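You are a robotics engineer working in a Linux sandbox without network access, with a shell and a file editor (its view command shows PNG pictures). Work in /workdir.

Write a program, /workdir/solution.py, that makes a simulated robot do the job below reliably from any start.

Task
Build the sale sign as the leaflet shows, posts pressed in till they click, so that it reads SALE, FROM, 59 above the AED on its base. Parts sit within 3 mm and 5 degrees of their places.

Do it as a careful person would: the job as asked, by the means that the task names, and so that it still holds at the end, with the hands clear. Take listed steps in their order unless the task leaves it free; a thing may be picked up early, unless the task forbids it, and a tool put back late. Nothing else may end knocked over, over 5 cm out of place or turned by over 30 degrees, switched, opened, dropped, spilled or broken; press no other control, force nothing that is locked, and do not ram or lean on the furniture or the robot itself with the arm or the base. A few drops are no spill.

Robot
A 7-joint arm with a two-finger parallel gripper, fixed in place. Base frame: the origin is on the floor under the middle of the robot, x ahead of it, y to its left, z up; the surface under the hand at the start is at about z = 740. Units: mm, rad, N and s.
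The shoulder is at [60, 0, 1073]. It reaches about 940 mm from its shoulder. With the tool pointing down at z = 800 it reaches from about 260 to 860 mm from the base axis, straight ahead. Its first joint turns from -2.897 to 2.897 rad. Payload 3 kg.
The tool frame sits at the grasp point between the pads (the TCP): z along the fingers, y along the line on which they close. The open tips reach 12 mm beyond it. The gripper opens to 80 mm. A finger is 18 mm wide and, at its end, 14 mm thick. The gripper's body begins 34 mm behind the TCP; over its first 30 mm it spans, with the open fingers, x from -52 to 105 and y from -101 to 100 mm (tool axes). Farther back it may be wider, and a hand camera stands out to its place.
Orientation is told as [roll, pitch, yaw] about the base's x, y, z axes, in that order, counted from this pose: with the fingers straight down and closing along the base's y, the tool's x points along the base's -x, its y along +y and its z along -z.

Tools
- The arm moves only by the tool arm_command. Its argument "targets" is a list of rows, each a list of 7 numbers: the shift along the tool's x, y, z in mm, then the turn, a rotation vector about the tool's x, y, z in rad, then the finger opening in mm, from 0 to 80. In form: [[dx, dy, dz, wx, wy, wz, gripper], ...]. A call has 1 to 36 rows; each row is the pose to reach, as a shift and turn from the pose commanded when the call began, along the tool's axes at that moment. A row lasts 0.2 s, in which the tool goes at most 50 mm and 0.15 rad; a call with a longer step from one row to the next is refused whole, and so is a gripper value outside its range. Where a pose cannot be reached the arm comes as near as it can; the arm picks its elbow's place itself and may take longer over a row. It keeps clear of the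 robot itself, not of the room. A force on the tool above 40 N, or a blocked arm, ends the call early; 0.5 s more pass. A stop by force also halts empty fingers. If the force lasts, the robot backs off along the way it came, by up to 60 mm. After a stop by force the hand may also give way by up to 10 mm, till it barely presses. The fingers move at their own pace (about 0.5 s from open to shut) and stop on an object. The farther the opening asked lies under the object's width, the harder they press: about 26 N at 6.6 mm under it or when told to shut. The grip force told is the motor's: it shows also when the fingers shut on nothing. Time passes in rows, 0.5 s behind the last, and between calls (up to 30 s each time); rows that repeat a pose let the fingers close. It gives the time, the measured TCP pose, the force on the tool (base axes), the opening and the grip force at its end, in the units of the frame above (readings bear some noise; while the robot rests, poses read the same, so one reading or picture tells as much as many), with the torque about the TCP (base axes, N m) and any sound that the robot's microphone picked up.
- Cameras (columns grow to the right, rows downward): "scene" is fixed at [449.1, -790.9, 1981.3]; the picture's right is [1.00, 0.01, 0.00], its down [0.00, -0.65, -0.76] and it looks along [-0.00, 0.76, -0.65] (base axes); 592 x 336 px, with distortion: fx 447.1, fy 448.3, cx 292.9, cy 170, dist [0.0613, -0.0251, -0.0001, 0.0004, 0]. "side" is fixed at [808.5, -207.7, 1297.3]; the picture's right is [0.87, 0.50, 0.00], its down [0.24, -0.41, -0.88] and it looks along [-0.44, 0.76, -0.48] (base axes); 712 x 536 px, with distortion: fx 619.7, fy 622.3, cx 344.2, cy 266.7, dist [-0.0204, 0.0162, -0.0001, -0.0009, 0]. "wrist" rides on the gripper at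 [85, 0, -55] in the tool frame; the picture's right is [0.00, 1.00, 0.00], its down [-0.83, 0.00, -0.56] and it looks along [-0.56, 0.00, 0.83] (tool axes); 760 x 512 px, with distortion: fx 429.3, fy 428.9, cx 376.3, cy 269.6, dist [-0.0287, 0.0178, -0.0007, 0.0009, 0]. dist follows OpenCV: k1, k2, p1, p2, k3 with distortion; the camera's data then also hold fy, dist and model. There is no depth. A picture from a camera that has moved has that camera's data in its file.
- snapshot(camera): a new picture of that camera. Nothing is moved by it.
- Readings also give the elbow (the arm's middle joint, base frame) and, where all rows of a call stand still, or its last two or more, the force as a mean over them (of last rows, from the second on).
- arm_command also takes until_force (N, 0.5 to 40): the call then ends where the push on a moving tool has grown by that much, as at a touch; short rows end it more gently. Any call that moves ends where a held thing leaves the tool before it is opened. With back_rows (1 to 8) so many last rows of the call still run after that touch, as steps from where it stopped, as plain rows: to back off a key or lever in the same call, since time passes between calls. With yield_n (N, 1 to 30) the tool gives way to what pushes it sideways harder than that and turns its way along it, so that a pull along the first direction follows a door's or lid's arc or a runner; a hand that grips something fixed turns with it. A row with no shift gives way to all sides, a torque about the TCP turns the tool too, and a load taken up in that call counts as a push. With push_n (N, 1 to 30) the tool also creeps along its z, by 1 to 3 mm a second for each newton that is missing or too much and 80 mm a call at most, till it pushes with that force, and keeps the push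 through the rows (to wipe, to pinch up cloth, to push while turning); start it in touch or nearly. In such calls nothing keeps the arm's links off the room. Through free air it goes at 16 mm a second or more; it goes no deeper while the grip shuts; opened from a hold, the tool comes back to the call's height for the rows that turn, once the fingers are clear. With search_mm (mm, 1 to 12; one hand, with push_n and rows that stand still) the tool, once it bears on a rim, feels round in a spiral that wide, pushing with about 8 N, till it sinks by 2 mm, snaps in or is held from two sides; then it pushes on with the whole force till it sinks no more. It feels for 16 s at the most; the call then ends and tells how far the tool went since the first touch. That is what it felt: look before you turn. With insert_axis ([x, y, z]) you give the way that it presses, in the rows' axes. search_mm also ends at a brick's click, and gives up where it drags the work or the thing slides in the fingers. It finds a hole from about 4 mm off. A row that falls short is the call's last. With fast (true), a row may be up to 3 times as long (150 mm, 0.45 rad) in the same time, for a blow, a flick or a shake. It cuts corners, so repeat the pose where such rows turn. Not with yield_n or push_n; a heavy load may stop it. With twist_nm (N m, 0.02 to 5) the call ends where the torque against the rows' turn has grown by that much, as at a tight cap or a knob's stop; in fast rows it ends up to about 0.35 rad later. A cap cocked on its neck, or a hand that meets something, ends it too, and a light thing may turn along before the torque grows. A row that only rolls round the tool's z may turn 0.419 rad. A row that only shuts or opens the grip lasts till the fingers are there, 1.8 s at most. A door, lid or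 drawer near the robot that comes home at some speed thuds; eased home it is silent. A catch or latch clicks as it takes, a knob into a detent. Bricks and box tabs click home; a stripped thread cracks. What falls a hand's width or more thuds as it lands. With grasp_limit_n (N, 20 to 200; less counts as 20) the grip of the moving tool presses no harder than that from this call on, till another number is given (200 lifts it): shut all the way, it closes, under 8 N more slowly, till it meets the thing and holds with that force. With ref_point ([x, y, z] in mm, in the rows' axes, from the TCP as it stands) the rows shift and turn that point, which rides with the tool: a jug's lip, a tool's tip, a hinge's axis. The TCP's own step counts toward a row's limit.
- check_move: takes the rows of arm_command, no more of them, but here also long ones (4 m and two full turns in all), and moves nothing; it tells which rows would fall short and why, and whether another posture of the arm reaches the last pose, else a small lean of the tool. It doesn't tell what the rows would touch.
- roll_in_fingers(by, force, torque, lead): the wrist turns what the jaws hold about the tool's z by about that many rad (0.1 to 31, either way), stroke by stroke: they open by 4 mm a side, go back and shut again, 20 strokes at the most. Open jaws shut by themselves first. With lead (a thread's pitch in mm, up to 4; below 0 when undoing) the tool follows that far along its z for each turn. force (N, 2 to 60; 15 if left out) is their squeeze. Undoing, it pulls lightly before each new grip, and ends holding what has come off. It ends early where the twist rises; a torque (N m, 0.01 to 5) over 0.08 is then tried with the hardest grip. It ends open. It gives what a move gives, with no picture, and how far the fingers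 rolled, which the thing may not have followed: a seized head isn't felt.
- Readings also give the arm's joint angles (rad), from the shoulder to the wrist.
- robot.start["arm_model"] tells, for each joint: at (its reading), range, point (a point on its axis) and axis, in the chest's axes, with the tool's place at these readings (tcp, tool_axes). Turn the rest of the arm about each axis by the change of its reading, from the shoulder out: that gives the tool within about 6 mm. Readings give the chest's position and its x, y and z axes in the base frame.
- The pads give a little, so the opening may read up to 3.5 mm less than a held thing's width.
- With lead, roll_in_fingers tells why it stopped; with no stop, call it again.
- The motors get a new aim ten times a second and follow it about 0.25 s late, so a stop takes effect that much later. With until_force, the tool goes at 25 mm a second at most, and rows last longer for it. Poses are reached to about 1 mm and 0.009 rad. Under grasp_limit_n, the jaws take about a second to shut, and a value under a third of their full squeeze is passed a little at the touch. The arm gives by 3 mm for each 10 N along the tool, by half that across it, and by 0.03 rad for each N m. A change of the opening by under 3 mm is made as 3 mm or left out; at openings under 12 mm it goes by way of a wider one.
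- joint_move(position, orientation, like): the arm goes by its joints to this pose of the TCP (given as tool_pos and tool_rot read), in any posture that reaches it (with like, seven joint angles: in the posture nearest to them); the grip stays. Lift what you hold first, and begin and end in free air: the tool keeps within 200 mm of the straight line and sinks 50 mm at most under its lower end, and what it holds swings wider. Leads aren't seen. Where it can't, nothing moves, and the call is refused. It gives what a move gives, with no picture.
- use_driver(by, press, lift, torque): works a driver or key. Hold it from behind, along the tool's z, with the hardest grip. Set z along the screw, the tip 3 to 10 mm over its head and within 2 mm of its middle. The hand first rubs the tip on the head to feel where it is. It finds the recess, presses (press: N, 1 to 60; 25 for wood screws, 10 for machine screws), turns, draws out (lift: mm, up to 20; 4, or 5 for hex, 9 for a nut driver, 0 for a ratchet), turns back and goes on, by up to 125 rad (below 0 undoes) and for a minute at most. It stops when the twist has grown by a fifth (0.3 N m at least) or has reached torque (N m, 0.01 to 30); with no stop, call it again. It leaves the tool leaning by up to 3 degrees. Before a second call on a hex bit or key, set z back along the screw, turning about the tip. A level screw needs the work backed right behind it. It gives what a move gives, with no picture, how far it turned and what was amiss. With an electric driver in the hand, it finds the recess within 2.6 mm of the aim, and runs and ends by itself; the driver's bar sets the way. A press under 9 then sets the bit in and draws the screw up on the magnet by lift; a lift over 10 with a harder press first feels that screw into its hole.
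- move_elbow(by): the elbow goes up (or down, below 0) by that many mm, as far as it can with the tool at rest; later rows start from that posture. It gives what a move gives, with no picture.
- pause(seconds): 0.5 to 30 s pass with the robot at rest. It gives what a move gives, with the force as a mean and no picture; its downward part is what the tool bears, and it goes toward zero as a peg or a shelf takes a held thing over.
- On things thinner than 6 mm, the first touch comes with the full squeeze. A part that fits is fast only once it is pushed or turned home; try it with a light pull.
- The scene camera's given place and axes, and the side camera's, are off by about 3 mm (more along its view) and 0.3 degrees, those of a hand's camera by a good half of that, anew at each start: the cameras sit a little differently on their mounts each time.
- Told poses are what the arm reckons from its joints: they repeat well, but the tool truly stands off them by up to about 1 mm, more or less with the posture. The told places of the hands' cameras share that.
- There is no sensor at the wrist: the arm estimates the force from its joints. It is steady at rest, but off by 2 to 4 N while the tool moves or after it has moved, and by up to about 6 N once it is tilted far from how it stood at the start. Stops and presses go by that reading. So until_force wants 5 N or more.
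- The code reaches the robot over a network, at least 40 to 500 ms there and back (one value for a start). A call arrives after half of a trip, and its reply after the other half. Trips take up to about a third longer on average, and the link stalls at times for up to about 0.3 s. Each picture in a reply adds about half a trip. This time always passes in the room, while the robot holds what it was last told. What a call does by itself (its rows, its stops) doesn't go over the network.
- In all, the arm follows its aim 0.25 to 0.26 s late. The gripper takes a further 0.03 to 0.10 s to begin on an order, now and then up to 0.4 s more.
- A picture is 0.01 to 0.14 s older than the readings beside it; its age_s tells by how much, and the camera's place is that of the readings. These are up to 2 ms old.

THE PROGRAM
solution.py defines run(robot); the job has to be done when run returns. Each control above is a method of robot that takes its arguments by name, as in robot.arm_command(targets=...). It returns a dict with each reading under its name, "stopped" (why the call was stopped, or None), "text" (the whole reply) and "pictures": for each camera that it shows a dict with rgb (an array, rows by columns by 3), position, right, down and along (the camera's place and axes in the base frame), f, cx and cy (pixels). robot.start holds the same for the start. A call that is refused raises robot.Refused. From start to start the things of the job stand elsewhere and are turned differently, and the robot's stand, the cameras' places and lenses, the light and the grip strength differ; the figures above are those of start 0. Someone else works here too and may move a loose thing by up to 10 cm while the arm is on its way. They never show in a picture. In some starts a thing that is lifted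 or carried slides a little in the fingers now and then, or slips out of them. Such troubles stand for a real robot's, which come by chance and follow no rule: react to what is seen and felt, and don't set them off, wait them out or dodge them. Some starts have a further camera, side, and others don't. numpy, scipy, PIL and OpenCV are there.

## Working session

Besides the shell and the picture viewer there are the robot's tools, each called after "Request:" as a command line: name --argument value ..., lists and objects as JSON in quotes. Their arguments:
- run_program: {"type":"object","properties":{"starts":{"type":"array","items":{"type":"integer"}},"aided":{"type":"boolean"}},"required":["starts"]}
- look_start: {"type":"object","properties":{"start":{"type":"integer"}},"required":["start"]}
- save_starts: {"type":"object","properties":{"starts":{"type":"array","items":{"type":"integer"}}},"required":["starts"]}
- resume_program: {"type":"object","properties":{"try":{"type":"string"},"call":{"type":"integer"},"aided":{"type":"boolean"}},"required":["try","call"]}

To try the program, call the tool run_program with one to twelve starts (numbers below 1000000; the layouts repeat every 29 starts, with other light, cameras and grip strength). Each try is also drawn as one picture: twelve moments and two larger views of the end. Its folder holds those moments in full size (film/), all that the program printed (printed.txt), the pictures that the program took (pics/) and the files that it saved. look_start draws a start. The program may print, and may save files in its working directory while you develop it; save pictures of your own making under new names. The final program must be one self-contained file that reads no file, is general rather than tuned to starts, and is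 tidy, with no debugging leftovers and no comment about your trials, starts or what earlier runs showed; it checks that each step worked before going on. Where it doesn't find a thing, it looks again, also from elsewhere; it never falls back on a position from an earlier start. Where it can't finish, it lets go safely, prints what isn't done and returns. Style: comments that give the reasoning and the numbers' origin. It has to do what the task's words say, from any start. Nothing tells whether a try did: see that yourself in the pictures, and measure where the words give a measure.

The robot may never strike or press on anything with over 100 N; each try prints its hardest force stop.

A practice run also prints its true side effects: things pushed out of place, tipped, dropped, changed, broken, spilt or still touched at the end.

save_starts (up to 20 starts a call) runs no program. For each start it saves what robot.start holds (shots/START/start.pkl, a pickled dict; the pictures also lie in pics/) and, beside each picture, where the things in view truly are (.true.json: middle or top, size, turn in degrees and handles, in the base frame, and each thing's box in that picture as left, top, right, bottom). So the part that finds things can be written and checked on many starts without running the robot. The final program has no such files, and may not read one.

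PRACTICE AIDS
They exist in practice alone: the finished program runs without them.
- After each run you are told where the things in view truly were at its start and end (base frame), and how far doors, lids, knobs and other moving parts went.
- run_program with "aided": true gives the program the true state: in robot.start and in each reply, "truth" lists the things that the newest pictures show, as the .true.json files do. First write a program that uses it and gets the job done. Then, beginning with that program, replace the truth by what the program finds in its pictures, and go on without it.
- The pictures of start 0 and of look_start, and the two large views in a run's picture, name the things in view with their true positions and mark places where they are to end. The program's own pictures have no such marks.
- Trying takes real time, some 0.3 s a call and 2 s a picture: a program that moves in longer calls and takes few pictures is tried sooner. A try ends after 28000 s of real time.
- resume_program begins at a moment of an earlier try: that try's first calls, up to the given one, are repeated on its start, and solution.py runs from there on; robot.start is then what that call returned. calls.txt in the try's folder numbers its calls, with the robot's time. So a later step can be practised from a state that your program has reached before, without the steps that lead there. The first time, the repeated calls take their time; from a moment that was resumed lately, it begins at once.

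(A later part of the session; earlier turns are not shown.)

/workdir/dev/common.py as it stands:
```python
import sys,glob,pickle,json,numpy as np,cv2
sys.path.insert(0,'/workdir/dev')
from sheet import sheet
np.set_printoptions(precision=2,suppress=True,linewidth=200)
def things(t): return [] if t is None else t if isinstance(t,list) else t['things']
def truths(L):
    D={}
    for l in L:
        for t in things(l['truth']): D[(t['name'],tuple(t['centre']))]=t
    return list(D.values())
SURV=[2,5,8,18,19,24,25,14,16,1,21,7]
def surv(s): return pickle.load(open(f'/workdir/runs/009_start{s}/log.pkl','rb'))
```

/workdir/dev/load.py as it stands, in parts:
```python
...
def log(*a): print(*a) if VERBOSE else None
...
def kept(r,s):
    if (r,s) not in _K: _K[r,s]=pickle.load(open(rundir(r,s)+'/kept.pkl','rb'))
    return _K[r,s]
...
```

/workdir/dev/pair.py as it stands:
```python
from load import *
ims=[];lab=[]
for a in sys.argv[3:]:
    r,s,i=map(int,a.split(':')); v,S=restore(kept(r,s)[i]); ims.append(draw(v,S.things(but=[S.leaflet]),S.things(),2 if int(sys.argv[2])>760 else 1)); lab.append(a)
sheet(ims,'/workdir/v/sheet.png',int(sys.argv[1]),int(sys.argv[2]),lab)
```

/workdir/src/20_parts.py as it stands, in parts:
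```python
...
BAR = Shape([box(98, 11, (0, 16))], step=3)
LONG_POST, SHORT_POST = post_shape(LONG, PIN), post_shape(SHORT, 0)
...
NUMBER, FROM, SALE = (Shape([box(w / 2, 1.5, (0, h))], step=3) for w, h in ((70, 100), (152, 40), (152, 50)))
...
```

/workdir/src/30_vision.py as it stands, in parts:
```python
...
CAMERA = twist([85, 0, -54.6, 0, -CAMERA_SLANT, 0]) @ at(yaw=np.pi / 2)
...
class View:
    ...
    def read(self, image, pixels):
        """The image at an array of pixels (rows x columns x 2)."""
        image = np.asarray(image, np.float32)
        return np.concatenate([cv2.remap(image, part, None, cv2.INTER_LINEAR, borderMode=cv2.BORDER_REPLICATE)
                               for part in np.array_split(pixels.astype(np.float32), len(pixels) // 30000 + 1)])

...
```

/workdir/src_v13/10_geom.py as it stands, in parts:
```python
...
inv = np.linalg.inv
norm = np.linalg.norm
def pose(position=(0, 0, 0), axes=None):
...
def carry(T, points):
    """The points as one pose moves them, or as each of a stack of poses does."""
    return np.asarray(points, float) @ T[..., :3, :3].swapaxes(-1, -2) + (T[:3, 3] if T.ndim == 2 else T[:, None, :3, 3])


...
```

```bash
cd /workdir; cat src/30_vision.py
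```

```text
# ----------------------------------------------------------------------------
# Seeing
# ----------------------------------------------------------------------------

# The wrist camera as told: it aims at the point 70 mm beyond the TCP.
CAMERA_SLANT = np.arctan2(85, 125)
CAMERA = twist([85, 0, -54.6, 0, -CAMERA_SLANT, 0]) @ at(yaw=np.pi / 2)


def finger_boxes(opening):
    """The fingers in the tool frame: pads, and the wider knuckles behind them."""
    return np.array([box(half, (side * (opening / 2 + inner), side * (opening / 2 + outer)), z)
                     for side in (-1, 1) for half, inner, outer, z in ((9, 0, 15, (-9, 12)), (12, 5, 27, (-36, -9)))])


def hidden(points, eye, boxes, grow):
    """Which points have one of the boxes between them and the eye."""
    if len(points) > 10000:     # in halves, to spare memory
        return np.concatenate([hidden(half, eye, boxes, grow) for half in np.array_split(points, 2)])
    way = eye - points
    way = np.where(abs(way) < 1e-9, 1e-9, way)[:, None]
    t0, t1 = (boxes[:, 0] - grow - points[:, None]) / way, (boxes[:, 1] + grow - points[:, None]) / way
    enter, leave = np.minimum(t0, t1).max(-1), np.maximum(t0, t1).min(-1)
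    return ((enter < leave) & (leave > 0.002) & (enter < 1)).any(1)


class View:
    """One picture of the wrist camera. `mount` leads from its told pose to its true one."""

    def __init__(self, picture, opening, mount):
        self.lens, self.opening, self.mount = picture, opening, mount
        self.told = pose(picture["position"], np.array([picture["right"], picture["down"], picture["along"]]).T)
        self.hand = self.told @ inv(CAMERA)
        self.image = cv2.GaussianBlur(picture["rgb"].astype(np.float32), (0, 0), 0.7)
        self.size = np.array(self.image.shape[1::-1])

    def place(self, thing, T=None):
        """The thing's pose in the camera's frame."""
        return inv((CAMERA if thing.held else self.told) @ self.mount) @ (thing.T if T is None else T)

    def pixels(self, points):
        """Camera frame to pixels, by OpenCV's lens model."""
        lens = self.lens
        k1, k2, p1, p2, k3 = lens["dist"]
        depth = np.maximum(points[..., 2], 1)
        x, y = np.clip(points[..., 0] / depth, -1.5, 1.5), np.clip(points[..., 1] / depth, -1.5, 1.5)
        r = x * x + y * y
        gain = 1 + r * (k1 + r * (k2 + r * k3))
        return np.stack([lens["cx"] + lens["f"] * (x * gain + 2 * p1 * x * y + p2 * (r + 2 * x * x)),
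                         lens["cy"] + lens["fy"] * (y * gain + p1 * (r + 2 * y * y) + 2 * p2 * x * y)], -1)

    def project(self, points):
        return self.pixels(carry(inv(self.told @ self.mount), points))

    def rays(self, pixels):
        """The camera's place and the directions of these pixels, in the base frame."""
        lens, camera = self.lens, self.told @ self.mount
        matrix = np.array([[lens["f"], 0, lens["cx"]], [0, lens["fy"], lens["cy"]], [0, 0, 1]])
        flat = cv2.undistortPoints(np.array(pixels, float)[:, None], matrix, np.array(lens["dist"], float))[:, 0]
        way = np.c_[flat, np.ones(len(flat))] @ camera[:3, :3].T
        return camera[:3, 3], way / norm(way, axis=1, keepdims=True)

    def read(self, image, pixels):
        """The image at an array of pixels (rows x columns x 2)."""
        image = np.asarray(image, np.float32)
        return np.concatenate([cv2.remap(image, part, None, cv2.INTER_LINEAR, borderMode=cv2.BORDER_REPLICATE)
                               for part in np.array_split(pixels.astype(np.float32), len(pixels) // 30000 + 1)])

    def shows(self, points, things):
        """Which points (camera frame) lie in the picture, with no finger and no thing before them."""
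        pixels = self.pixels(points)
        seen = ((pixels > 5) & (pixels < self.size - 6)).all(1)
        blocks = [(CAMERA @ self.mount, finger_boxes(self.opening), 1.5)]
        blocks += [(inv(self.place(thing)), thing.shape.boxes, -0.05) for thing in things]
        for T, boxes, grow in blocks:
            seen[seen] = ~hidden(carry(T, points[seen]), T[:3, 3], boxes, grow)
        return seen

    @functools.lru_cache(maxsize=8)
    def slopes(self, blur):
        """Products of the slopes along x and y (xx, xy, yy), summed over the colours."""
        dx, dy = (cv2.Sobel(self.image, -1, *d, scale=1 / 8) for d in ((1, 0), (0, 1)))
        products = np.dstack([(dx * dx).sum(-1), (dx * dy).sum(-1), (dy * dy).sum(-1)])
        return np.pad(cv2.GaussianBlur(products, (0, 0), blur)[1:-1, 1:-1], ((1, 1), (1, 1), (0, 0)))

    def edginess(self, pixels, way, blur):
        """From 0 to 1: how clearly an edge runs this way through each pixel."""
        wx, wy = way[..., 0], way[..., 1]
        xx, xy, yy = self.read(self.slopes(blur), pixels).transpose(2, 0, 1)
        slope = np.sqrt(np.maximum((xx - yy) * (wy * wy - wx * wx) - 4 * xy * wx * wy, 0))     # across, less along
        return slope / (slope + 6)

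    def colours(self):
        """Masks by colour, and how warm each pixel is. All is taken relative to the table, so light and cast drop out."""
        pixels = grid(np.arange(0, self.size[0], 6), np.arange(0, self.size[1] * 0.72, 6))
        eye, way = self.rays(pixels)
        radius = norm((eye + way * (TABLE - eye[2]) / np.minimum(way[:, 2:], -0.01))[:, :2], axis=1)
        logs = np.log(cv2.GaussianBlur(self.image, (0, 0), 0.8) + 4)
        column, row = pixels[(radius > 350) & (radius < 1100)].astype(int).T
        sample = logs[row, column] if len(row) > 200 else logs[::6, ::6].reshape(-1, 3)
        logs -= np.median(sample[sample.sum(1) >= np.median(sample.sum(1))], 0)
        light, warm, yellow = logs.mean(-1), logs[..., 0] - logs[..., 1], logs[..., 1] - logs[..., 2]
        # Typical (light, warm, yellow): black plastic (-0.9, -0.04, -0.14), wood (-0.85, 0.2, 0.3),
        # red print (-1.5, 1.0, 0), metal (-0.45, 0.04, 0.08), shadows down to (-0.4, 0, 0).
        return {"black": (light < -0.5) & (warm + yellow < 0.0),
                "wood": (warm + yellow > 0.27) & (yellow > 0.12),
                "red": (warm > 0.45) & (yellow < 0.15),
                "warmth": warm}


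def colour_share(views, thing, points, colour, things):
    """The share of the visible ones among these points of a thing that have the colour, and their count."""
    values = [np.zeros(0)]
    for view in views:
        p = carry(view.place(thing), points)
        p = p[view.shows(p, things)]
        if len(p):
            values.append(view.read(view.colours[colour], view.pixels(p)[None])[0])
    values = np.concatenate(values)
    return values.sum() / max(len(values), 1), len(values)


def print_of(views, card, things):
    """How warm the card's front is every 2 mm; NaN where no view shows it at a fair angle."""
    width, _, height = card.shape.size
    points = grid(np.arange(7 - width / 2, width / 2 - 6, 2), [-1.6], np.arange(4, height - 3, 2))
    total, count = np.zeros((2, len(points)))
    for view in views:
        T = view.place(card)
        p = carry(T, points)
        seen = view.shows(p, things) & (unit(p) @ T[:3, 1] > 0.3)
        total += seen * view.read(view.colours["warmth"], view.pixels(p)[None])[0]
        count += seen
    return np.where(count > 0, total / np.maximum(count, 1), np.nan)


def print_match(views, card, things, known=None):
    """How well the card's front, at its supposed pose, agrees with its own print (or that one): 1 is perfect, 0 not at all."""
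    seen, known = print_of(views, card, things), card.print if known is None else known
    both = np.isfinite(seen + known)
    if both.sum() < 150 or seen[both].std() < 0.06:      # a plain back varies less than that, a print by 0.3
        return 0.0
    return float(np.corrcoef(seen[both], known[both])[0, 1])


def outline(view, thing, things):
    """The thing's edge points that the view shows: their numbers, pixels and directions in the picture."""
    T, shape = view.place(thing), thing.shape
    index = np.nonzero(view.shows(carry(T, shape.edge), things))[0]
    pixels = view.pixels(carry(T, shape.edge[index]))
    way = view.pixels(carry(T, shape.edge[index] + shape.along[index])) - pixels
    return index, pixels, way / (norm(way, axis=1, keepdims=True) + 1e-9)


def nearest_edges(view, pixels, way, reach):
    """Looks across each predicted edge point for the true edge: where it is, the normal, and a weight."""
    normal = way[:, ::-1] * (-1, 1)
    steps = np.arange(-reach - 1, reach + 1.01, 0.5)
    across = pixels[:, None] + normal[:, None] * steps[:, None]
    profile = sum(view.read(view.image, across + k * way[:, None]) for k in (-1.5, -0.5, 0.5, 1.5)) / 4
    slope = norm(profile[:, 2:] - profile[:, :-2], axis=-1)
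    steps, middle = steps[2:-2], slope[:, 1:-1]
    merit = ((middle >= slope[:, :-2]) & (middle > slope[:, 2:])) * np.sqrt(middle) * np.exp(-(steps / reach) ** 2)
    best, rows = merit.argmax(1), np.arange(len(pixels))
    before, peak, after = (slope[rows, best + k] for k in range(3))
    offset = steps[best] + np.clip(0.25 * (before - after) / np.minimum(before - 2 * peak + after, -1e-6), -0.5, 0.5)
    weight = np.clip((peak - 2.5) / 12, 0, 1) * (merit.max(1) > 0)      # grain alone gives slopes up to 2.5
    return pixels + normal * offset[:, None], normal, weight


def votes(along):
    """Weights that give the edges of each direction an equal say: long ones alone do not show a shift along them."""
    weight = along @ (1 / np.maximum(along.sum(0), 12))
    return weight / weight.sum()


def changed(thing, T, change):
    """A standing thing moves about its own origin, a held one about the point between the pads."""
    return change @ T if thing.held else T @ change


def fit_edges(views, group, spread, things, reaches=(4, 3, 2, 2), mount_spread=(0,) * 6):
    """Moves the first of a group (the rest stand in it) till all their edges lie on the picture's.

    The spreads say how far each of the six freedoms may be expected to be off; with a spread for
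    the camera's mount, that is fitted too. Gives the share of the visible edge points that then
    meet an edge, and how many are visible.
    """
    thing = group[0]
    start, mount = thing.T, views[0].mount
    spread = np.r_[spread, mount_spread]
    free = np.nonzero(spread)[0]

    def settle(x):
        change = np.zeros(12)
        change[free] = x * spread[free]
        thing.T = changed(thing, start, twist(change[:6]))
        for view in views:
            view.mount = mount @ twist(change[6:])

    def misses(x, matches):
        settle(x)
        return np.concatenate([((view.pixels(carry(view.place(member), points)) - found) * normal).sum(1)
                               for view, member, points, found, normal, _ in matches])

    x = np.zeros(len(free))
    for reach in reaches:
        settle(x)
        outlines = [(view, member, *outline(view, member, things)) for view in views for member in group]
        matches = [(view, member, member.shape.edge[index], *nearest_edges(view, pixels, way, reach))
                   for view, member, index, pixels, way in outlines if len(index)]
        if not matches:
            return 0.0, 0
        strength = np.concatenate([match[-1] for match in matches])
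        miss = misses(x, matches)
        J = np.stack([(misses(x + step * 1e-3, matches) - miss) * 1e3 for step in np.eye(len(x))], 1)
        step = np.zeros(len(x))
        for _ in range(8):          # least squares that lets go of far-off points
            weight = strength / (1 + ((miss + J @ step) / (0.25 * reach)) ** 2)
            step = np.linalg.solve(J.T @ (J * weight[:, None]) + np.eye(len(x)), -J.T @ (weight * miss) - x)
        x += step
    met = np.minimum(strength * 4, 1) * (abs(misses(x, matches)) < 1)
    return float(met @ votes(np.vstack([member.shape.along[index] for _, member, index, _, _ in outlines]))), len(met)


def search_edges(views, thing, changes, things, cost=0.0, blur=1.0):
    """Tries the thing at each of these changes of its pose and leaves it where its edges show best."""
    poses = changed(thing, thing.T, twist(changes) if np.ndim(changes) == 2 else changes)
    total, count = np.zeros(len(poses)), 0
    for view in views:
        index, _, way = outline(view, thing, things)
        keep = slice(None, None, len(index) // 400 + 1)
        index, way = index[keep], way[keep]
        if len(index):
            weight = votes(thing.shape.along[index]) * len(index)
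            for i in range(0, len(poses), 500):       # in batches, to spare memory
                pixels = view.pixels(carry(view.place(thing, poses[i:i + 500]), thing.shape.edge[index]))
                total[i:i + 500] += view.edginess(pixels, way, blur) @ weight
            count += len(index)
    thing.T = poses[np.argmax(total / max(count, 1) - cost)]


def flat_changes(reach, step, turn, turn_step):
    """Shifts and turns on the table, up to this reach and turn."""
    shifts, turns = np.arange(-reach, reach + 1e-6, step), np.arange(-turn, turn + 1e-6, turn_step)
    return grid(shifts, shifts, [0], [0], [0], turns)


MAP_CELL = 4.0
MAP_X, MAP_Y = np.arange(-250, 1100, MAP_CELL), np.arange(-750, 1100, MAP_CELL)


def colour_map(views, colour, height, things):
    """A plan of the table at this height: +1 where the views show the colour, -1 where not, 0 unseen."""
    points = grid(MAP_X, MAP_Y, [TABLE + height])
    total, count = np.zeros(len(points)), np.zeros(len(points))
    for view in views:
        p = carry(inv(view.told @ view.mount), points)
        seen = view.shows(p, things)
        pixels = view.pixels(p).reshape(len(MAP_X), len(MAP_Y), 2)
        total += seen * (2 * view.read(view.colours[colour], pixels).ravel() - 1)
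        count += seen
    return (total / np.maximum(count, 1)).reshape(len(MAP_X), len(MAP_Y)).astype(np.float32)


def find_patches(plan, half_x, half_y, allowed, count=3):
    """The poses at which a rectangle is best filled with the plan's colour and ringed by others."""
    radius = int((np.hypot(half_x, half_y) + 24) / MAP_CELL)
    cells = grid(*[np.arange(-radius, radius + 1) * MAP_CELL] * 2, [0])
    best, best_yaw = np.full(plan.shape, -1.0), np.zeros(plan.shape)
    for yaw in np.arange(0, np.pi, np.pi / 60):
        beyond = (abs(carry(at(yaw=-yaw), cells)[:, :2]) - (half_x, half_y)).max(1).reshape(2 * radius + 1, -1)
        inside, ring = beyond < 0, (beyond > 3) & (beyond < 20)
        score = cv2.filter2D(plan, -1, (inside / inside.sum() - ring / ring.sum()) / 2, borderType=cv2.BORDER_CONSTANT)
        best_yaw[score > best] = yaw
        best = np.maximum(best, score)
    x, y = np.meshgrid(MAP_X, MAP_Y, indexing="ij")
    best[~allowed(x, y)] = -1
    found = []
    while len(found) < count and best.max() > 0.4:
        cell = np.unravel_index(best.argmax(), best.shape)
        found.append((float(best[cell]), at(x[cell], y[cell], TABLE, best_yaw[cell])))
        best[np.hypot(x - x[cell], y - y[cell]) < 60] = -1
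    return found


def find_table(views, shoulder, things):
    """The pose of the table top: the rectangle of its size, facing the robot and under these things, whose sides show best."""
    shifts, found = np.arange(-480, 481, 4.0), []
    for bearing in np.arange(-0.9, 1.7, 0.01):
        frame, best = at(*shoulder[:2], TABLE, bearing - np.pi / 2) @ at(y=300 + TABLE_HALF[1]), []
        for across, along in ((0, 1), (1, 0)):
            shift, side, share = grid(shifts, (-1, 1), np.linspace(-0.8, 0.8, 12)).T
            p = np.outer(shift + side * TABLE_HALF[across], frame[:3, across]) + np.outer(share * TABLE_HALF[along], frame[:3, along])
            score = -sum((100.0 * (abs((inv(frame) @ thing.T)[across, 3] - shifts) > TABLE_HALF[across]) for thing in things), 0 * shifts)
            for view in views:
                pixels = view.project(frame[:3, 3] + p).reshape(len(shifts), 2, -1, 2)
                way = unit(np.gradient(pixels, axis=2))
                score += view.edginess(pixels.reshape(len(shifts), -1, 2), way.reshape(len(shifts), -1, 2), 1.5).sum(1)
            best.append((score.max(), shifts[score.argmax()]))
        found.append((best[0][0] + best[1][0], frame @ at(best[0][1], best[1][1])))
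    log("table", np.sort([f[0] for f in found])[[-1, -10, 90]])  #DBG
    return max(found, key=lambda f: f[0])[1]


def find_leaflet(views):
    """The leaflet, as an obstacle: its print is matched between views, and a leaning board laid through it."""
    sift = cv2.SIFT_create(1500)
    marks = []
    for view in views:
        keys, traits = sift.detectAndCompute(cv2.cvtColor(view.lens["rgb"], cv2.COLOR_RGB2GRAY), None)
        if len(keys) > 1:
            marks.append((*view.rays([key.pt for key in keys]), traits))
    points = [np.zeros((0, 3))]
    for (eye_a, ways_a, traits_a), (eye_b, ways_b, traits_b) in itertools.combinations(marks, 2):
        pairs = [(m.queryIdx, m.trainIdx) for m, second in cv2.BFMatcher().knnMatch(traits_a, traits_b, 2)
                 if m.distance < 0.85 * second.distance]
        if pairs and norm(eye_a - eye_b) > 60:
            a, b = ways_a[[i for i, _ in pairs]], ways_b[[j for _, j in pairs]]
            normal = np.cross(a, b)
            size = norm(normal, axis=1) + 1e-9
            depth = (np.cross(eye_b - eye_a, b) * normal).sum(1) / size ** 2
            meet = abs(normal @ (eye_b - eye_a)) / size < 4         # the two rays pass within 4 mm
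            points.append((eye_a + a * depth[:, None])[meet & (depth > 200)])
    points = np.vstack(points)
    points = points[(points[:, 2] > TABLE + 15) & (points[:, 2] < TABLE + 275)]
    best = (0, None, None, None)
    for yaw in np.arange(-np.pi, np.pi, 0.02):
        p = carry(at(z=-TABLE, yaw=-yaw), points)
        foot = p[:, 1] - p[:, 2] * np.tan(LEAFLET_LEAN)      # where the board's lower edge would be
        votes = abs(foot[:, None] - foot[::4]) < 8
        if votes.size and votes.sum(0).max() > best[0]:
            on_board = votes[:, votes.sum(0).argmax()]
            best = (on_board.sum(), yaw, np.median(foot[on_board]), p[on_board])
    count, yaw, foot, p = best
    if count < 30 or np.ptp(p[:, 2]) < 120:
        return None
    p = p[abs(p[:, 0] - np.median(p[:, 0])) < LEAFLET_SIZE[0] * 0.8]
    left, right = np.percentile(p[:, 0], (2, 98))
    # It is somewhere between the two places at which it would still cover all that was matched.
    span = (min(left, right - LEAFLET_SIZE[0] + 20), max(right, left + LEAFLET_SIZE[0] - 20))
    return Thing("leaflet", Shape([box(span, (-4, 60), (0, LEAFLET_SIZE[1] + 5))], step=50),
                 at(z=TABLE, yaw=yaw) @ twist([0, foot, 0, -LEAFLET_LEAN, 0, 0]))
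```

```bash
cd /workdir/dev; cat load.py; python pair.py 4 480 28:49:86 28:49:87 28:49:88 28:49:89 28:49:107 28:49:108 28:49:109 28:49:110 28:49:135 28:49:136 28:49:137 28:49:82
```

```text
from common import *
import time
for f in sorted(glob.glob('/workdir/src/*.py')): exec(compile(open(f).read(),f,'exec'))
def true_pose(T,name,k=0):
    t=[t for t in T if t['name']==name][k]; return at(*t['centre'][:2],TABLE,np.radians(t['yaw']))
def true_fixtures(T):
    return dict(base=true_pose(T,'sign base'),bar=true_pose(T,'black top bar'),holder=true_pose(T,'short post')@at(60),rack=true_pose(T,'red word strip')@at(-10,62.5))
def err(A,B,sym=False):
    d=inv(A)@B; y=np.degrees(yaw_of(d))
    if sym: y=(y+90)%180-90
    return np.r_[d[:2,3],y].round(1)
def draw(view,items,things,scale=1):
    im=cv2.resize(view.lens['rgb'][:,:,::-1],None,fx=scale,fy=scale,interpolation=cv2.INTER_CUBIC)
    for t in items:
        i,p,w=outline(view,t,things)
        if len(i)==0: continue
        f,n,wt=nearest_edges(view,p,w,2); e=abs(((f-p)*n).sum(1))
        for a,b,c in zip(p,wt,e): cv2.circle(im,tuple(((a+.5)*scale-.5).round().astype(int).tolist()),1,(255,0,0) if b<.1 else (0,255,0) if c<1 else (0,0,255),-1)
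    return im
def log(*a): print(*a) if VERBOSE else None
VERBOSE=False
def odd(r): pass
def keep(*a): pass
def compare(*a): pass
def rundir(r,s): return glob.glob(f'/workdir/runs/{r:03d}_start{s}')[0]
_K={}
def kept(r,s):
    if (r,s) not in _K: _K[r,s]=pickle.load(open(rundir(r,s)+'/kept.pkl','rb'))
    return _K[r,s]
def restore(k):
    p=dict(k['pic']); p['rgb']=cv2.imdecode(p['rgb'],1); v=View(p,k['opening'],k['mount']); S=Scene(); every=[S.base,S.holder,S.rack,S.bar]+S.parts
    for t,(n,on,local,held) in zip(every,k['state']): t.name,t.on,t.local,t.held=n,None if on is None else every[on],local,held
    if k['leaflet']: S.leaflet=Thing('leaflet',Shape(k['leaflet'][0],step=50),k['leaflet'][1])
    S.room.local=k.get('room')
    for t,p in zip(every,k.get('prints') or []): t.print=p
    for t,f in zip(every,k.get('flags') or []): t.lost,t.read=f
    return v,S
def mishap(*a): pass
def true_of(*a): pass
```

View /workdir/v/sheet.png

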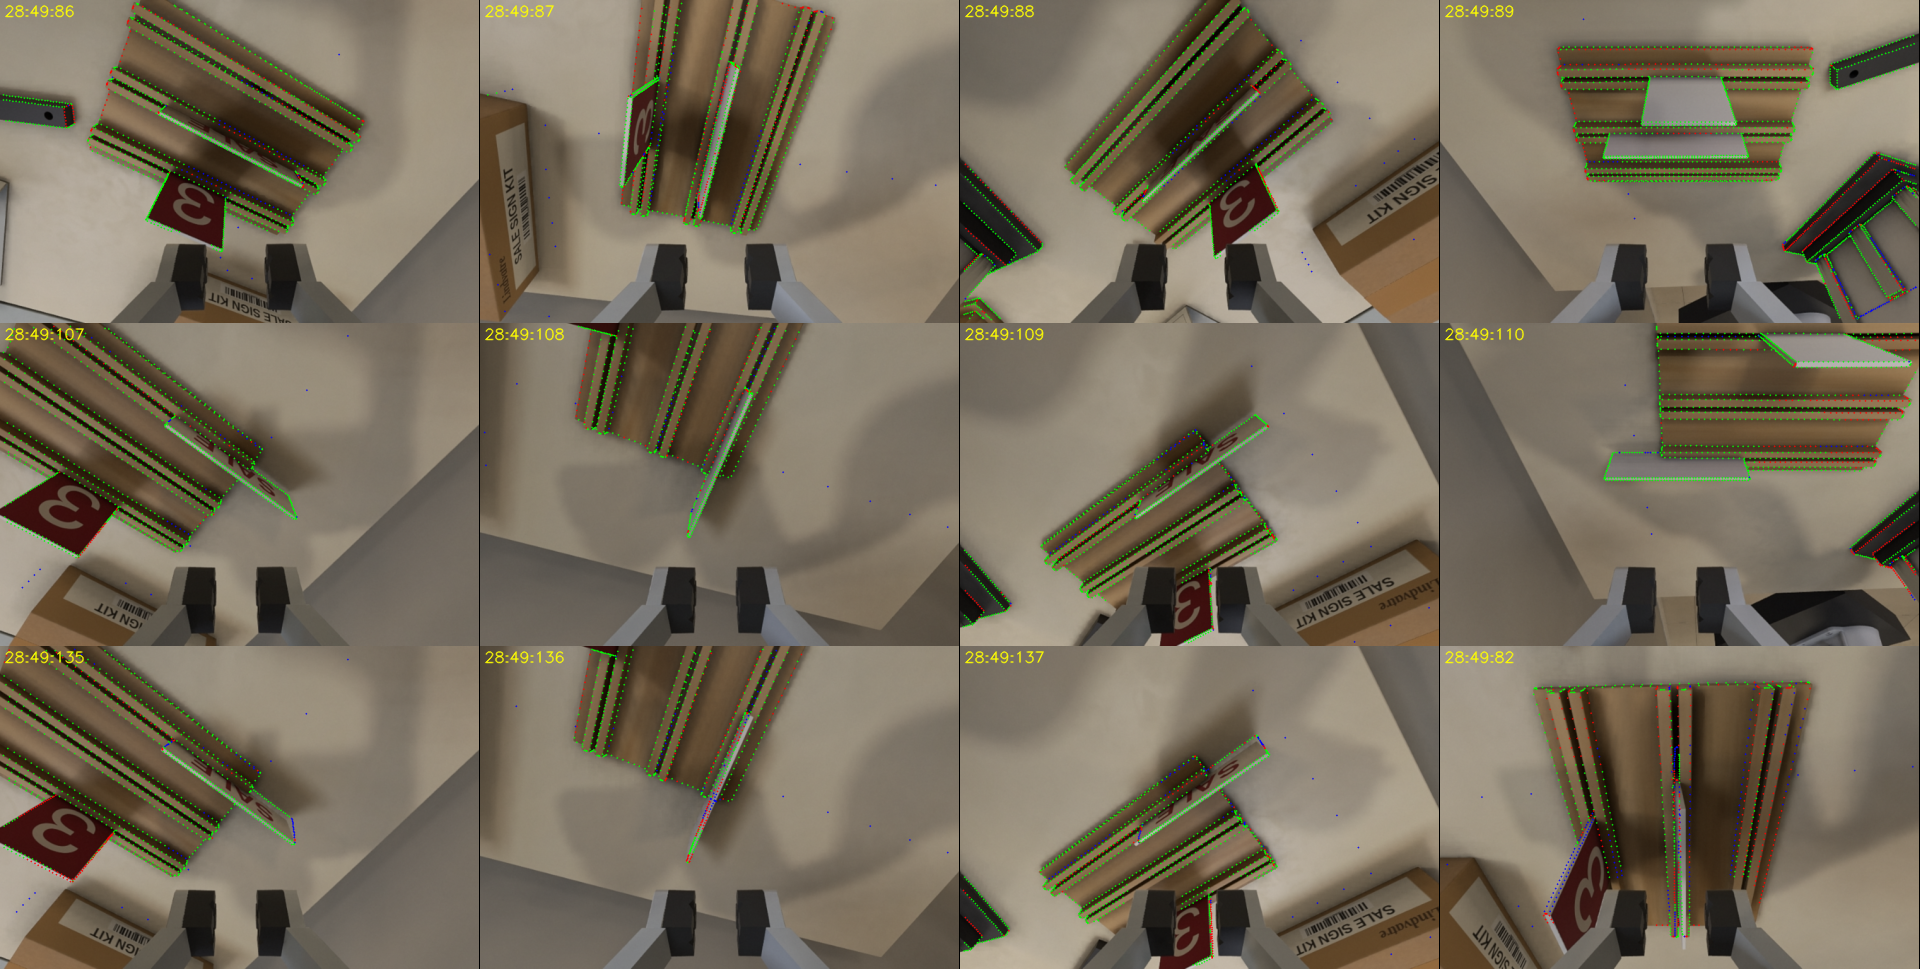

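```bash
cd /workdir/dev; cat > t_h.py <<'E'
# held fits against the truth
from load import *
import re
rows=[]
for d in sorted(glob.glob('/workdir/runs/0[12]*_start*')):
    if not os.path.exists(d+'/kept.pkl'): continue
    r,s=int(d.split('/')[-1][:3]),int(d.split('start')[-1])
    if r<14: continue
    L=open(d+'/log.txt').read().split('\n')
    name=None; prev=''
    for l in L:
        if ' == ' in l: name=l.split('== ')[1]
        m=re.match(r' *(\d+) #(\d+) load ([\d.]+) \[(.*)\] ([\d.]+)',l)
        if m and float(m[5])>4:
            v=list(map(float,m[4].split())); rows.append((r,s,int(m[2]),name,float(m[3]),v[0],v[2],v[4],prev))
        k=l.split()
        if len(k)>2 and k[2] not in ('held','load','check','way'): prev=k[2]+(' '+k[3] if k[2]=='FORCED' else '')
for x in rows: print(*x)
E
python t_h.py | awk '{printf "%s | ", $0; if (NR%2==0) print ""}'
```

```text
Traceback (most recent call last):
  File "/workdir/dev/t_h.py", line 6, in <module>
    if not os.path.exists(d+'/kept.pkl'): continue
           ^^
NameError: name 'os' is not defined. Did you forget to import 'os'?
```

```bash
cd /workdir/dev; sed -i 's/^import re$/import re,os/' t_h.py; python t_h.py | awk '$1>=20' | awk '{printf "%s | ", $0; if (NR%3==0) print ""}'; ls /workdir/runs | cut -c1-3 | uniq -c | tr '\n' ' '
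```

```text
20 2 61 top bar 0.8 -0.14 0.1 33.0 grasp | 20 3 20 short post 0.63 -0.04 14.4 58.2 grasp | 20 3 53 SALE 0.86 0.48 8.37 130.1 grasp | 
21 7 18 short post 0.65 0.15 6.74 60.7 grasp | 22 13 47 9 0.88 0.23 8.14 -1.25 grasp | 23 13 43 9 0.89 0.38 9.72 -8.03 grasp | 
23 13 83 9 0.87 0.16 -3.15 -57.5 off | 23 13 84 9 0.99 0.32 1.21 55.0 off | 23 13 109 SALE 0.87 2.04 1.32 -47.9 grasp | 
23 13 169 SALE 0.61 0.04 -0.26 251.4 grasp | 23 13 173 SALE 0.72 -0.99 -2.94 -47.2 off | 23 14 75 FROM 0.83 -0.01 4.09 8.79 grasp | 
23 14 111 SALE 0.94 2.24 -0.69 -115.8 down | 23 14 158 top bar 0.42 1.82 7.65 32.3 FORCED SLIDE | 23 15 83 9 0.98 -4.37 -0.14 -22.5 down | 
23 15 108 9 0.91 0.41 -3.13 -65.2 off | 23 15 109 9 0.98 0.16 2.05 57.4 off | 23 16 129 9 0.87 0.29 -3.15 -53.8 off | 
23 16 133 9 0.8 0.02 2.21 56.6 down | 23 18 46 9 0.91 0.07 -3.19 -66.1 off | 23 18 47 9 0.95 0.22 1.65 63.8 off | 
23 18 63 FROM 0.41 -0.01 -2.6 34.5 grasp | 23 19 57 FROM 0.69 -0.02 -2.59 21.9 grasp | 23 27 32 5 0.91 -0.27 12.1 -44.0 FORCED SLIDE | 
23 27 44 9 0.86 0.36 8.01 16.3 FORCED SLIDE | 23 27 116 SALE 0.98 0.37 4.39 8.75 FORCED SLIDE | 23 27 172 top bar 0.39 -0.1 6.51 -7.86 FORCED SLIDE | 
25 10 36 9 0.68 0.23 0.77 -286.2 grasp | 25 10 49 FROM 0.96 -0.06 5.26 -24.6 FORCED SLIDE | 25 10 59 SALE 0.55 0.42 8.04 10.9 FORCED SLIDE | 
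25 13 25 second long post 0.61 -0.12 12.4 11.4 grasp | 25 16 41 5 0.86 0.41 -2.78 -56.2 off | 25 16 42 5 0.89 0.14 2.07 55.5 off | 
25 16 62 FROM 0.65 -0.04 3.19 141.0 off | 25 16 63 FROM 0.72 0.39 -2.59 -142.0 off | 25 16 71 SALE 0.9 0.58 9.6 58.8 FORCED SLIDE | 
25 16 99 SALE 0.77 0.01 -3.23 -65.8 off | 25 16 100 SALE 0.74 -0.04 4.04 83.8 off | 25 16 103 SALE 0.69 -0.19 -3.27 -80.3 off | 
25 16 104 SALE 0.96 2.03 -0.02 46.2 off | 25 16 119 SALE 0.75 -0.19 -3.22 -62.9 off | 25 16 125 SALE 0.84 -0.08 -0.88 -36.1 down | 
25 16 126 SALE 0.91 2.13 0.23 44.8 down | 25 18 102 SALE 0.82 -0.19 1.32 67.2 off | 25 18 106 SALE 0.89 0.07 -1.09 -139.7 down | 
25 21 32 5 0.63 0.71 11.5 44.4 FORCED SLIDE | 25 21 45 9 0.71 0.05 2.52 -197.8 grasp | 25 21 96 9 0.7 0.47 -1.21 -53.8 off | 
25 21 97 9 0.79 0.24 2.03 58.3 off | 25 21 104 FROM 0.74 0.2 5.93 90.8 grasp | 25 21 145 SALE 0.92 -1.85 1.39 132.9 grasp | 
25 21 166 SALE 0.68 0.1 -3.02 -63.2 off | 25 21 167 SALE 0.69 0.01 3.21 63.2 off | 25 21 170 SALE 0.62 -0.08 -2.88 -62.0 off | 
25 21 171 SALE 0.95 1.81 0.23 45.3 off | 25 26 60 FROM 0.54 0.09 -3.16 -144.6 off | 25 26 61 FROM 0.71 -0.58 6.28 151.3 off | 
25 26 68 SALE 0.54 0.37 8.15 2.73 FORCED SLIDE | 25 26 74 SALE 0.61 0.08 0.52 62.0 off | 25 26 78 SALE 0.66 0.14 1.04 53.8 off | 
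25 26 79 SALE 0.79 -0.24 -2.19 -106.0 off | 25 26 87 SALE 0.71 -0.31 -3.29 -162.0 off | 25 26 92 SALE 0.81 -0.58 4.73 176.3 down | 
25 26 100 SALE 0.65 0.03 2.83 75.3 off | 25 26 119 SALE 0.55 0.06 -2.22 -53.7 off | 25 26 120 SALE 0.58 -0.03 4.53 55.9 off | 
25 26 123 SALE 0.62 -0.24 -2.95 -51.5 off | 25 26 124 SALE 0.82 1.92 -2.2 40.3 off | 25 26 140 SALE 0.74 -0.16 -3.11 -54.1 off | 
25 26 141 SALE 0.68 0.08 3.84 50.1 off | 25 26 144 SALE 0.71 0.07 -3.23 -44.2 off | 25 26 160 SALE 0.74 -0.02 -2.75 -51.6 off | 
26 20 24 first long post 1.0 0.23 0.58 -45.4 grasp | 26 20 29 first long post 1.0 0.59 -0.7 40.9 press | 26 20 42 first long post 0.98 -0.02 -0.78 -40.0 TROUBLE | 
26 20 64 second long post 0.63 0.31 14.7 -0.24 grasp | 26 25 43 short post 0.63 2.87 0.05 -46.5 grasp | 27 0 132 top bar 0.91 0.0 0.71 -47.0 off | 
27 10 46 FROM 0.52 0.11 0.21 147.6 off | 27 12 44 5 0.21 0.1 7.26 -33.1 grasp | 27 3 39 5 0.75 0.28 -1.97 -36.6 off | 
27 5 73 FROM 0.61 0.07 1.68 191.0 off | 27 5 74 FROM 0.68 -0.18 -2.34 -155.9 off | 27 6 68 FROM 0.69 0.34 0.97 34.0 off | 
28 41 48 FROM 0.64 -0.06 -3.02 -31.0 off | 28 42 57 SALE 0.62 0.16 0.77 58.1 off | 28 42 58 SALE 0.71 0.03 -1.49 -61.9 off | 
28 42 61 SALE 0.55 0.25 1.19 55.5 off | 28 42 62 SALE 0.72 0.0 -1.39 -51.5 off | 28 42 72 SALE 0.61 0.4 0.55 43.9 off | 
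28 42 75 SALE 0.54 0.09 1.29 56.9 off | 28 42 76 SALE 0.73 -0.09 -2.48 -109.4 off | 28 43 44 9 0.72 -0.3 -2.51 -37.3 off | 
28 43 54 9 0.74 -0.22 -1.81 -68.9 down | 28 43 64 9 0.78 0.39 -3.08 -66.8 off | 28 43 67 9 0.68 0.17 2.18 78.6 down | 
28 43 76 9 0.65 -0.07 -3.13 -70.0 off | 28 43 77 9 0.67 -0.11 2.79 72.3 off | 28 44 64 top bar 0.37 -0.34 -2.54 -78.6 grasp | 
28 45 41 9 0.9 0.04 -3.2 -69.3 off | 28 45 42 9 0.95 -0.04 3.18 81.5 off | 28 45 46 9 0.88 0.28 -3.17 -82.1 off | 
28 45 51 9 0.68 0.4 3.82 25.4 grasp | 28 46 40 9 0.64 0.1 9.89 1.89 grasp | 28 46 66 top bar 0.81 -0.72 3.29 151.3 grasp | 
28 46 79 top bar 0.53 1.02 2.76 135.3 locate | 28 47 32 5 0.54 -0.01 11.1 -3.29 grasp | 28 47 42 9 0.53 0.09 -2.6 -151.5 grasp | 
28 48 62 SALE 0.88 -0.06 1.3 50.7 off | 28 48 63 SALE 0.96 0.41 -2.09 -48.6 off | 28 49 40 9 0.72 -0.17 -3.2 -78.8 off | 
28 49 41 9 0.81 -0.24 3.34 83.2 off | 28 49 58 SALE 0.6 -0.22 2.94 105.9 off | 28 49 59 SALE 0.73 0.15 2.54 127.0 off | 
28 49 60 SALE 0.67 0.47 2.41 135.0 off | 28 49 61 SALE 0.68 0.81 1.89 132.0 off | 28 49 63 SALE 0.51 0.23 0.49 35.5 off | 
28 49 75 SALE 0.44 -0.08 25.8 -36.1 grasp | 28 49 78 SALE 0.43 -0.22 4.95 15.5 grasp | 28 49 81 SALE 0.58 0.02 26.2 -34.4 grasp | 
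28 49 143 SALE 0.7 0.17 -2.67 -21.1 off | 28 49 147 top bar 0.57 -0.05 -2.58 -19.7 grasp | 28 49 157 top bar 0.68 -0.51 2.03 122.3 grasp | 
28 51 59 SALE 0.65 0.28 1.99 73.0 off | 28 51 60 SALE 0.81 0.32 2.33 96.7 off | 28 51 61 SALE 0.72 0.61 2.24 106.1 off | 
28 51 62 SALE 0.63 0.38 2.37 107.6 off | 28 51 65 SALE 0.57 0.74 1.56 83.1 off | 28 51 70 SALE 0.57 0.1 27.8 -43.0 grasp | 
28 51 73 SALE 0.49 0.1 26.6 -40.2 grasp | 28 51 76 SALE 0.45 0.05 25.4 -51.5 grasp | 28 51 79 SALE 0.32 -0.42 4.41 2.51 grasp | 
28 51 80 SALE 0.7 0.27 22.9 -257.5 grasp | 28 51 81 SALE 0.55 0.83 -2.82 -18.4 grasp |       1 003       1 004       1 005       1 006       1 007       2 008      12 009       2 010      12 011       1 012      12 013       1 014       1 015       1 016       1 017       1 018       2 019       6 020      12 021      12 022      10 023       1 024       8 025       8 026       8 027      12 028 
```

```bash
cd /workdir/dev; cat > mk_h.py <<'E'
# all held pictures, with the grip that was assumed and the truth
from load import *
import re,os
NAMES={'first long post':'long post','second long post':'long post','short post':'short post','5':'five','9':'nine','FROM':'red word','SALE':'white word','top bar':'top bar'}
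out=[]
for d in sorted(glob.glob('/workdir/runs/02[2-9]_start*')):
    if not os.path.exists(d+'/kept.pkl'): continue
    r,s=int(d.split('/')[-1][:3]),int(d.split('start')[-1])
    L=open(d+'/log.txt').read().split('\n'); K=pickle.load(open(d+'/kept.pkl','rb')); prev=''; first=None
    for l in L:
        k=l.split()
        m=re.match(r' *(\d+) #(\d+) load ([\d.]+) \[(.*)\] ([\d.]+)',l)
        if m:
            i=int(m[2]); st=[x for x in K[i]['state'] if x[3]]
            if not st: continue
            if first is None: first=st[0][2]
            v=list(map(float,m[4].split())); p=K[i]['pic']
            hand=pose(p['position'],np.array([p['right'],p['down'],p['along']]).T)@inv(CAMERA)
            name=st[0][0]; shape={'5':NUMBER,'9':NUMBER,'FROM':FROM,'SALE':SALE,'top bar':BAR,'short post':SHORT_POST}.get(name,LONG_POST)
            nom=carry(hand@first,(shape.low+shape.high)/2)
            T=sorted([t for t in K[i]['truth'] or [] if NAMES[name] in t['name']],key=lambda t:norm(t['centre']-nom))[:1]
            err=inv(hand)[:3,:3]@(T[0]['centre']-nom) if T else None
            up=(hand@first)[2,2]
            out.append(dict(r=r,s=s,i=i,name=name,ctx=prev,old=(v[2],v[4],float(m[5])),grip=first,err=err,tilt=T and (T[0]['tilt'],np.degrees(np.arccos(min(up,1)))),k={a:b for a,b in K[i].items() if a not in('truth','prints')}))
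        if len(k)>2 and k[2]=='grasp': first=None
        if len(k)>2 and k[2] not in ('held','load','check','way'): prev=k[2]
    if T and r==22 and s==13: print(T)
print(len(out))
keep_=[o for o in out if o['old'][2]>4 or o['ctx']=='off' or np.random.rand()<0.25]
print(len(keep_)); pickle.dump(keep_,open('/workdir/cases/held.pk','wb'))
E
python mk_h.py; ls -la /workdir/cases | head -5; du -sh /workdir/cases/held.pk; df -h /workdir | tail -1
```

```text
[{'name': 'number nine card', 'centre': [338.0, 736.0, 833.0], 'size': [70.0, 3.0, 100.0], 'yaw': -57.0, 'tilt': 1, 'foot_top_z': [783.0, 883.0]}]
1354
591
total 697216
drwxr-xr-x  2 agent agent     12288 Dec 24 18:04 .
drwxr-xr-x 12 agent agent      4096 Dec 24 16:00 ..
-rw-r--r--  1 agent agent   1560899 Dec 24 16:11 000.pkl
-rw-r--r--  1 agent agent   1513276 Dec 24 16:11 001.pkl
278M	/workdir/cases/held.pk
/dev/vda        252G   12G   70G  15% /
```

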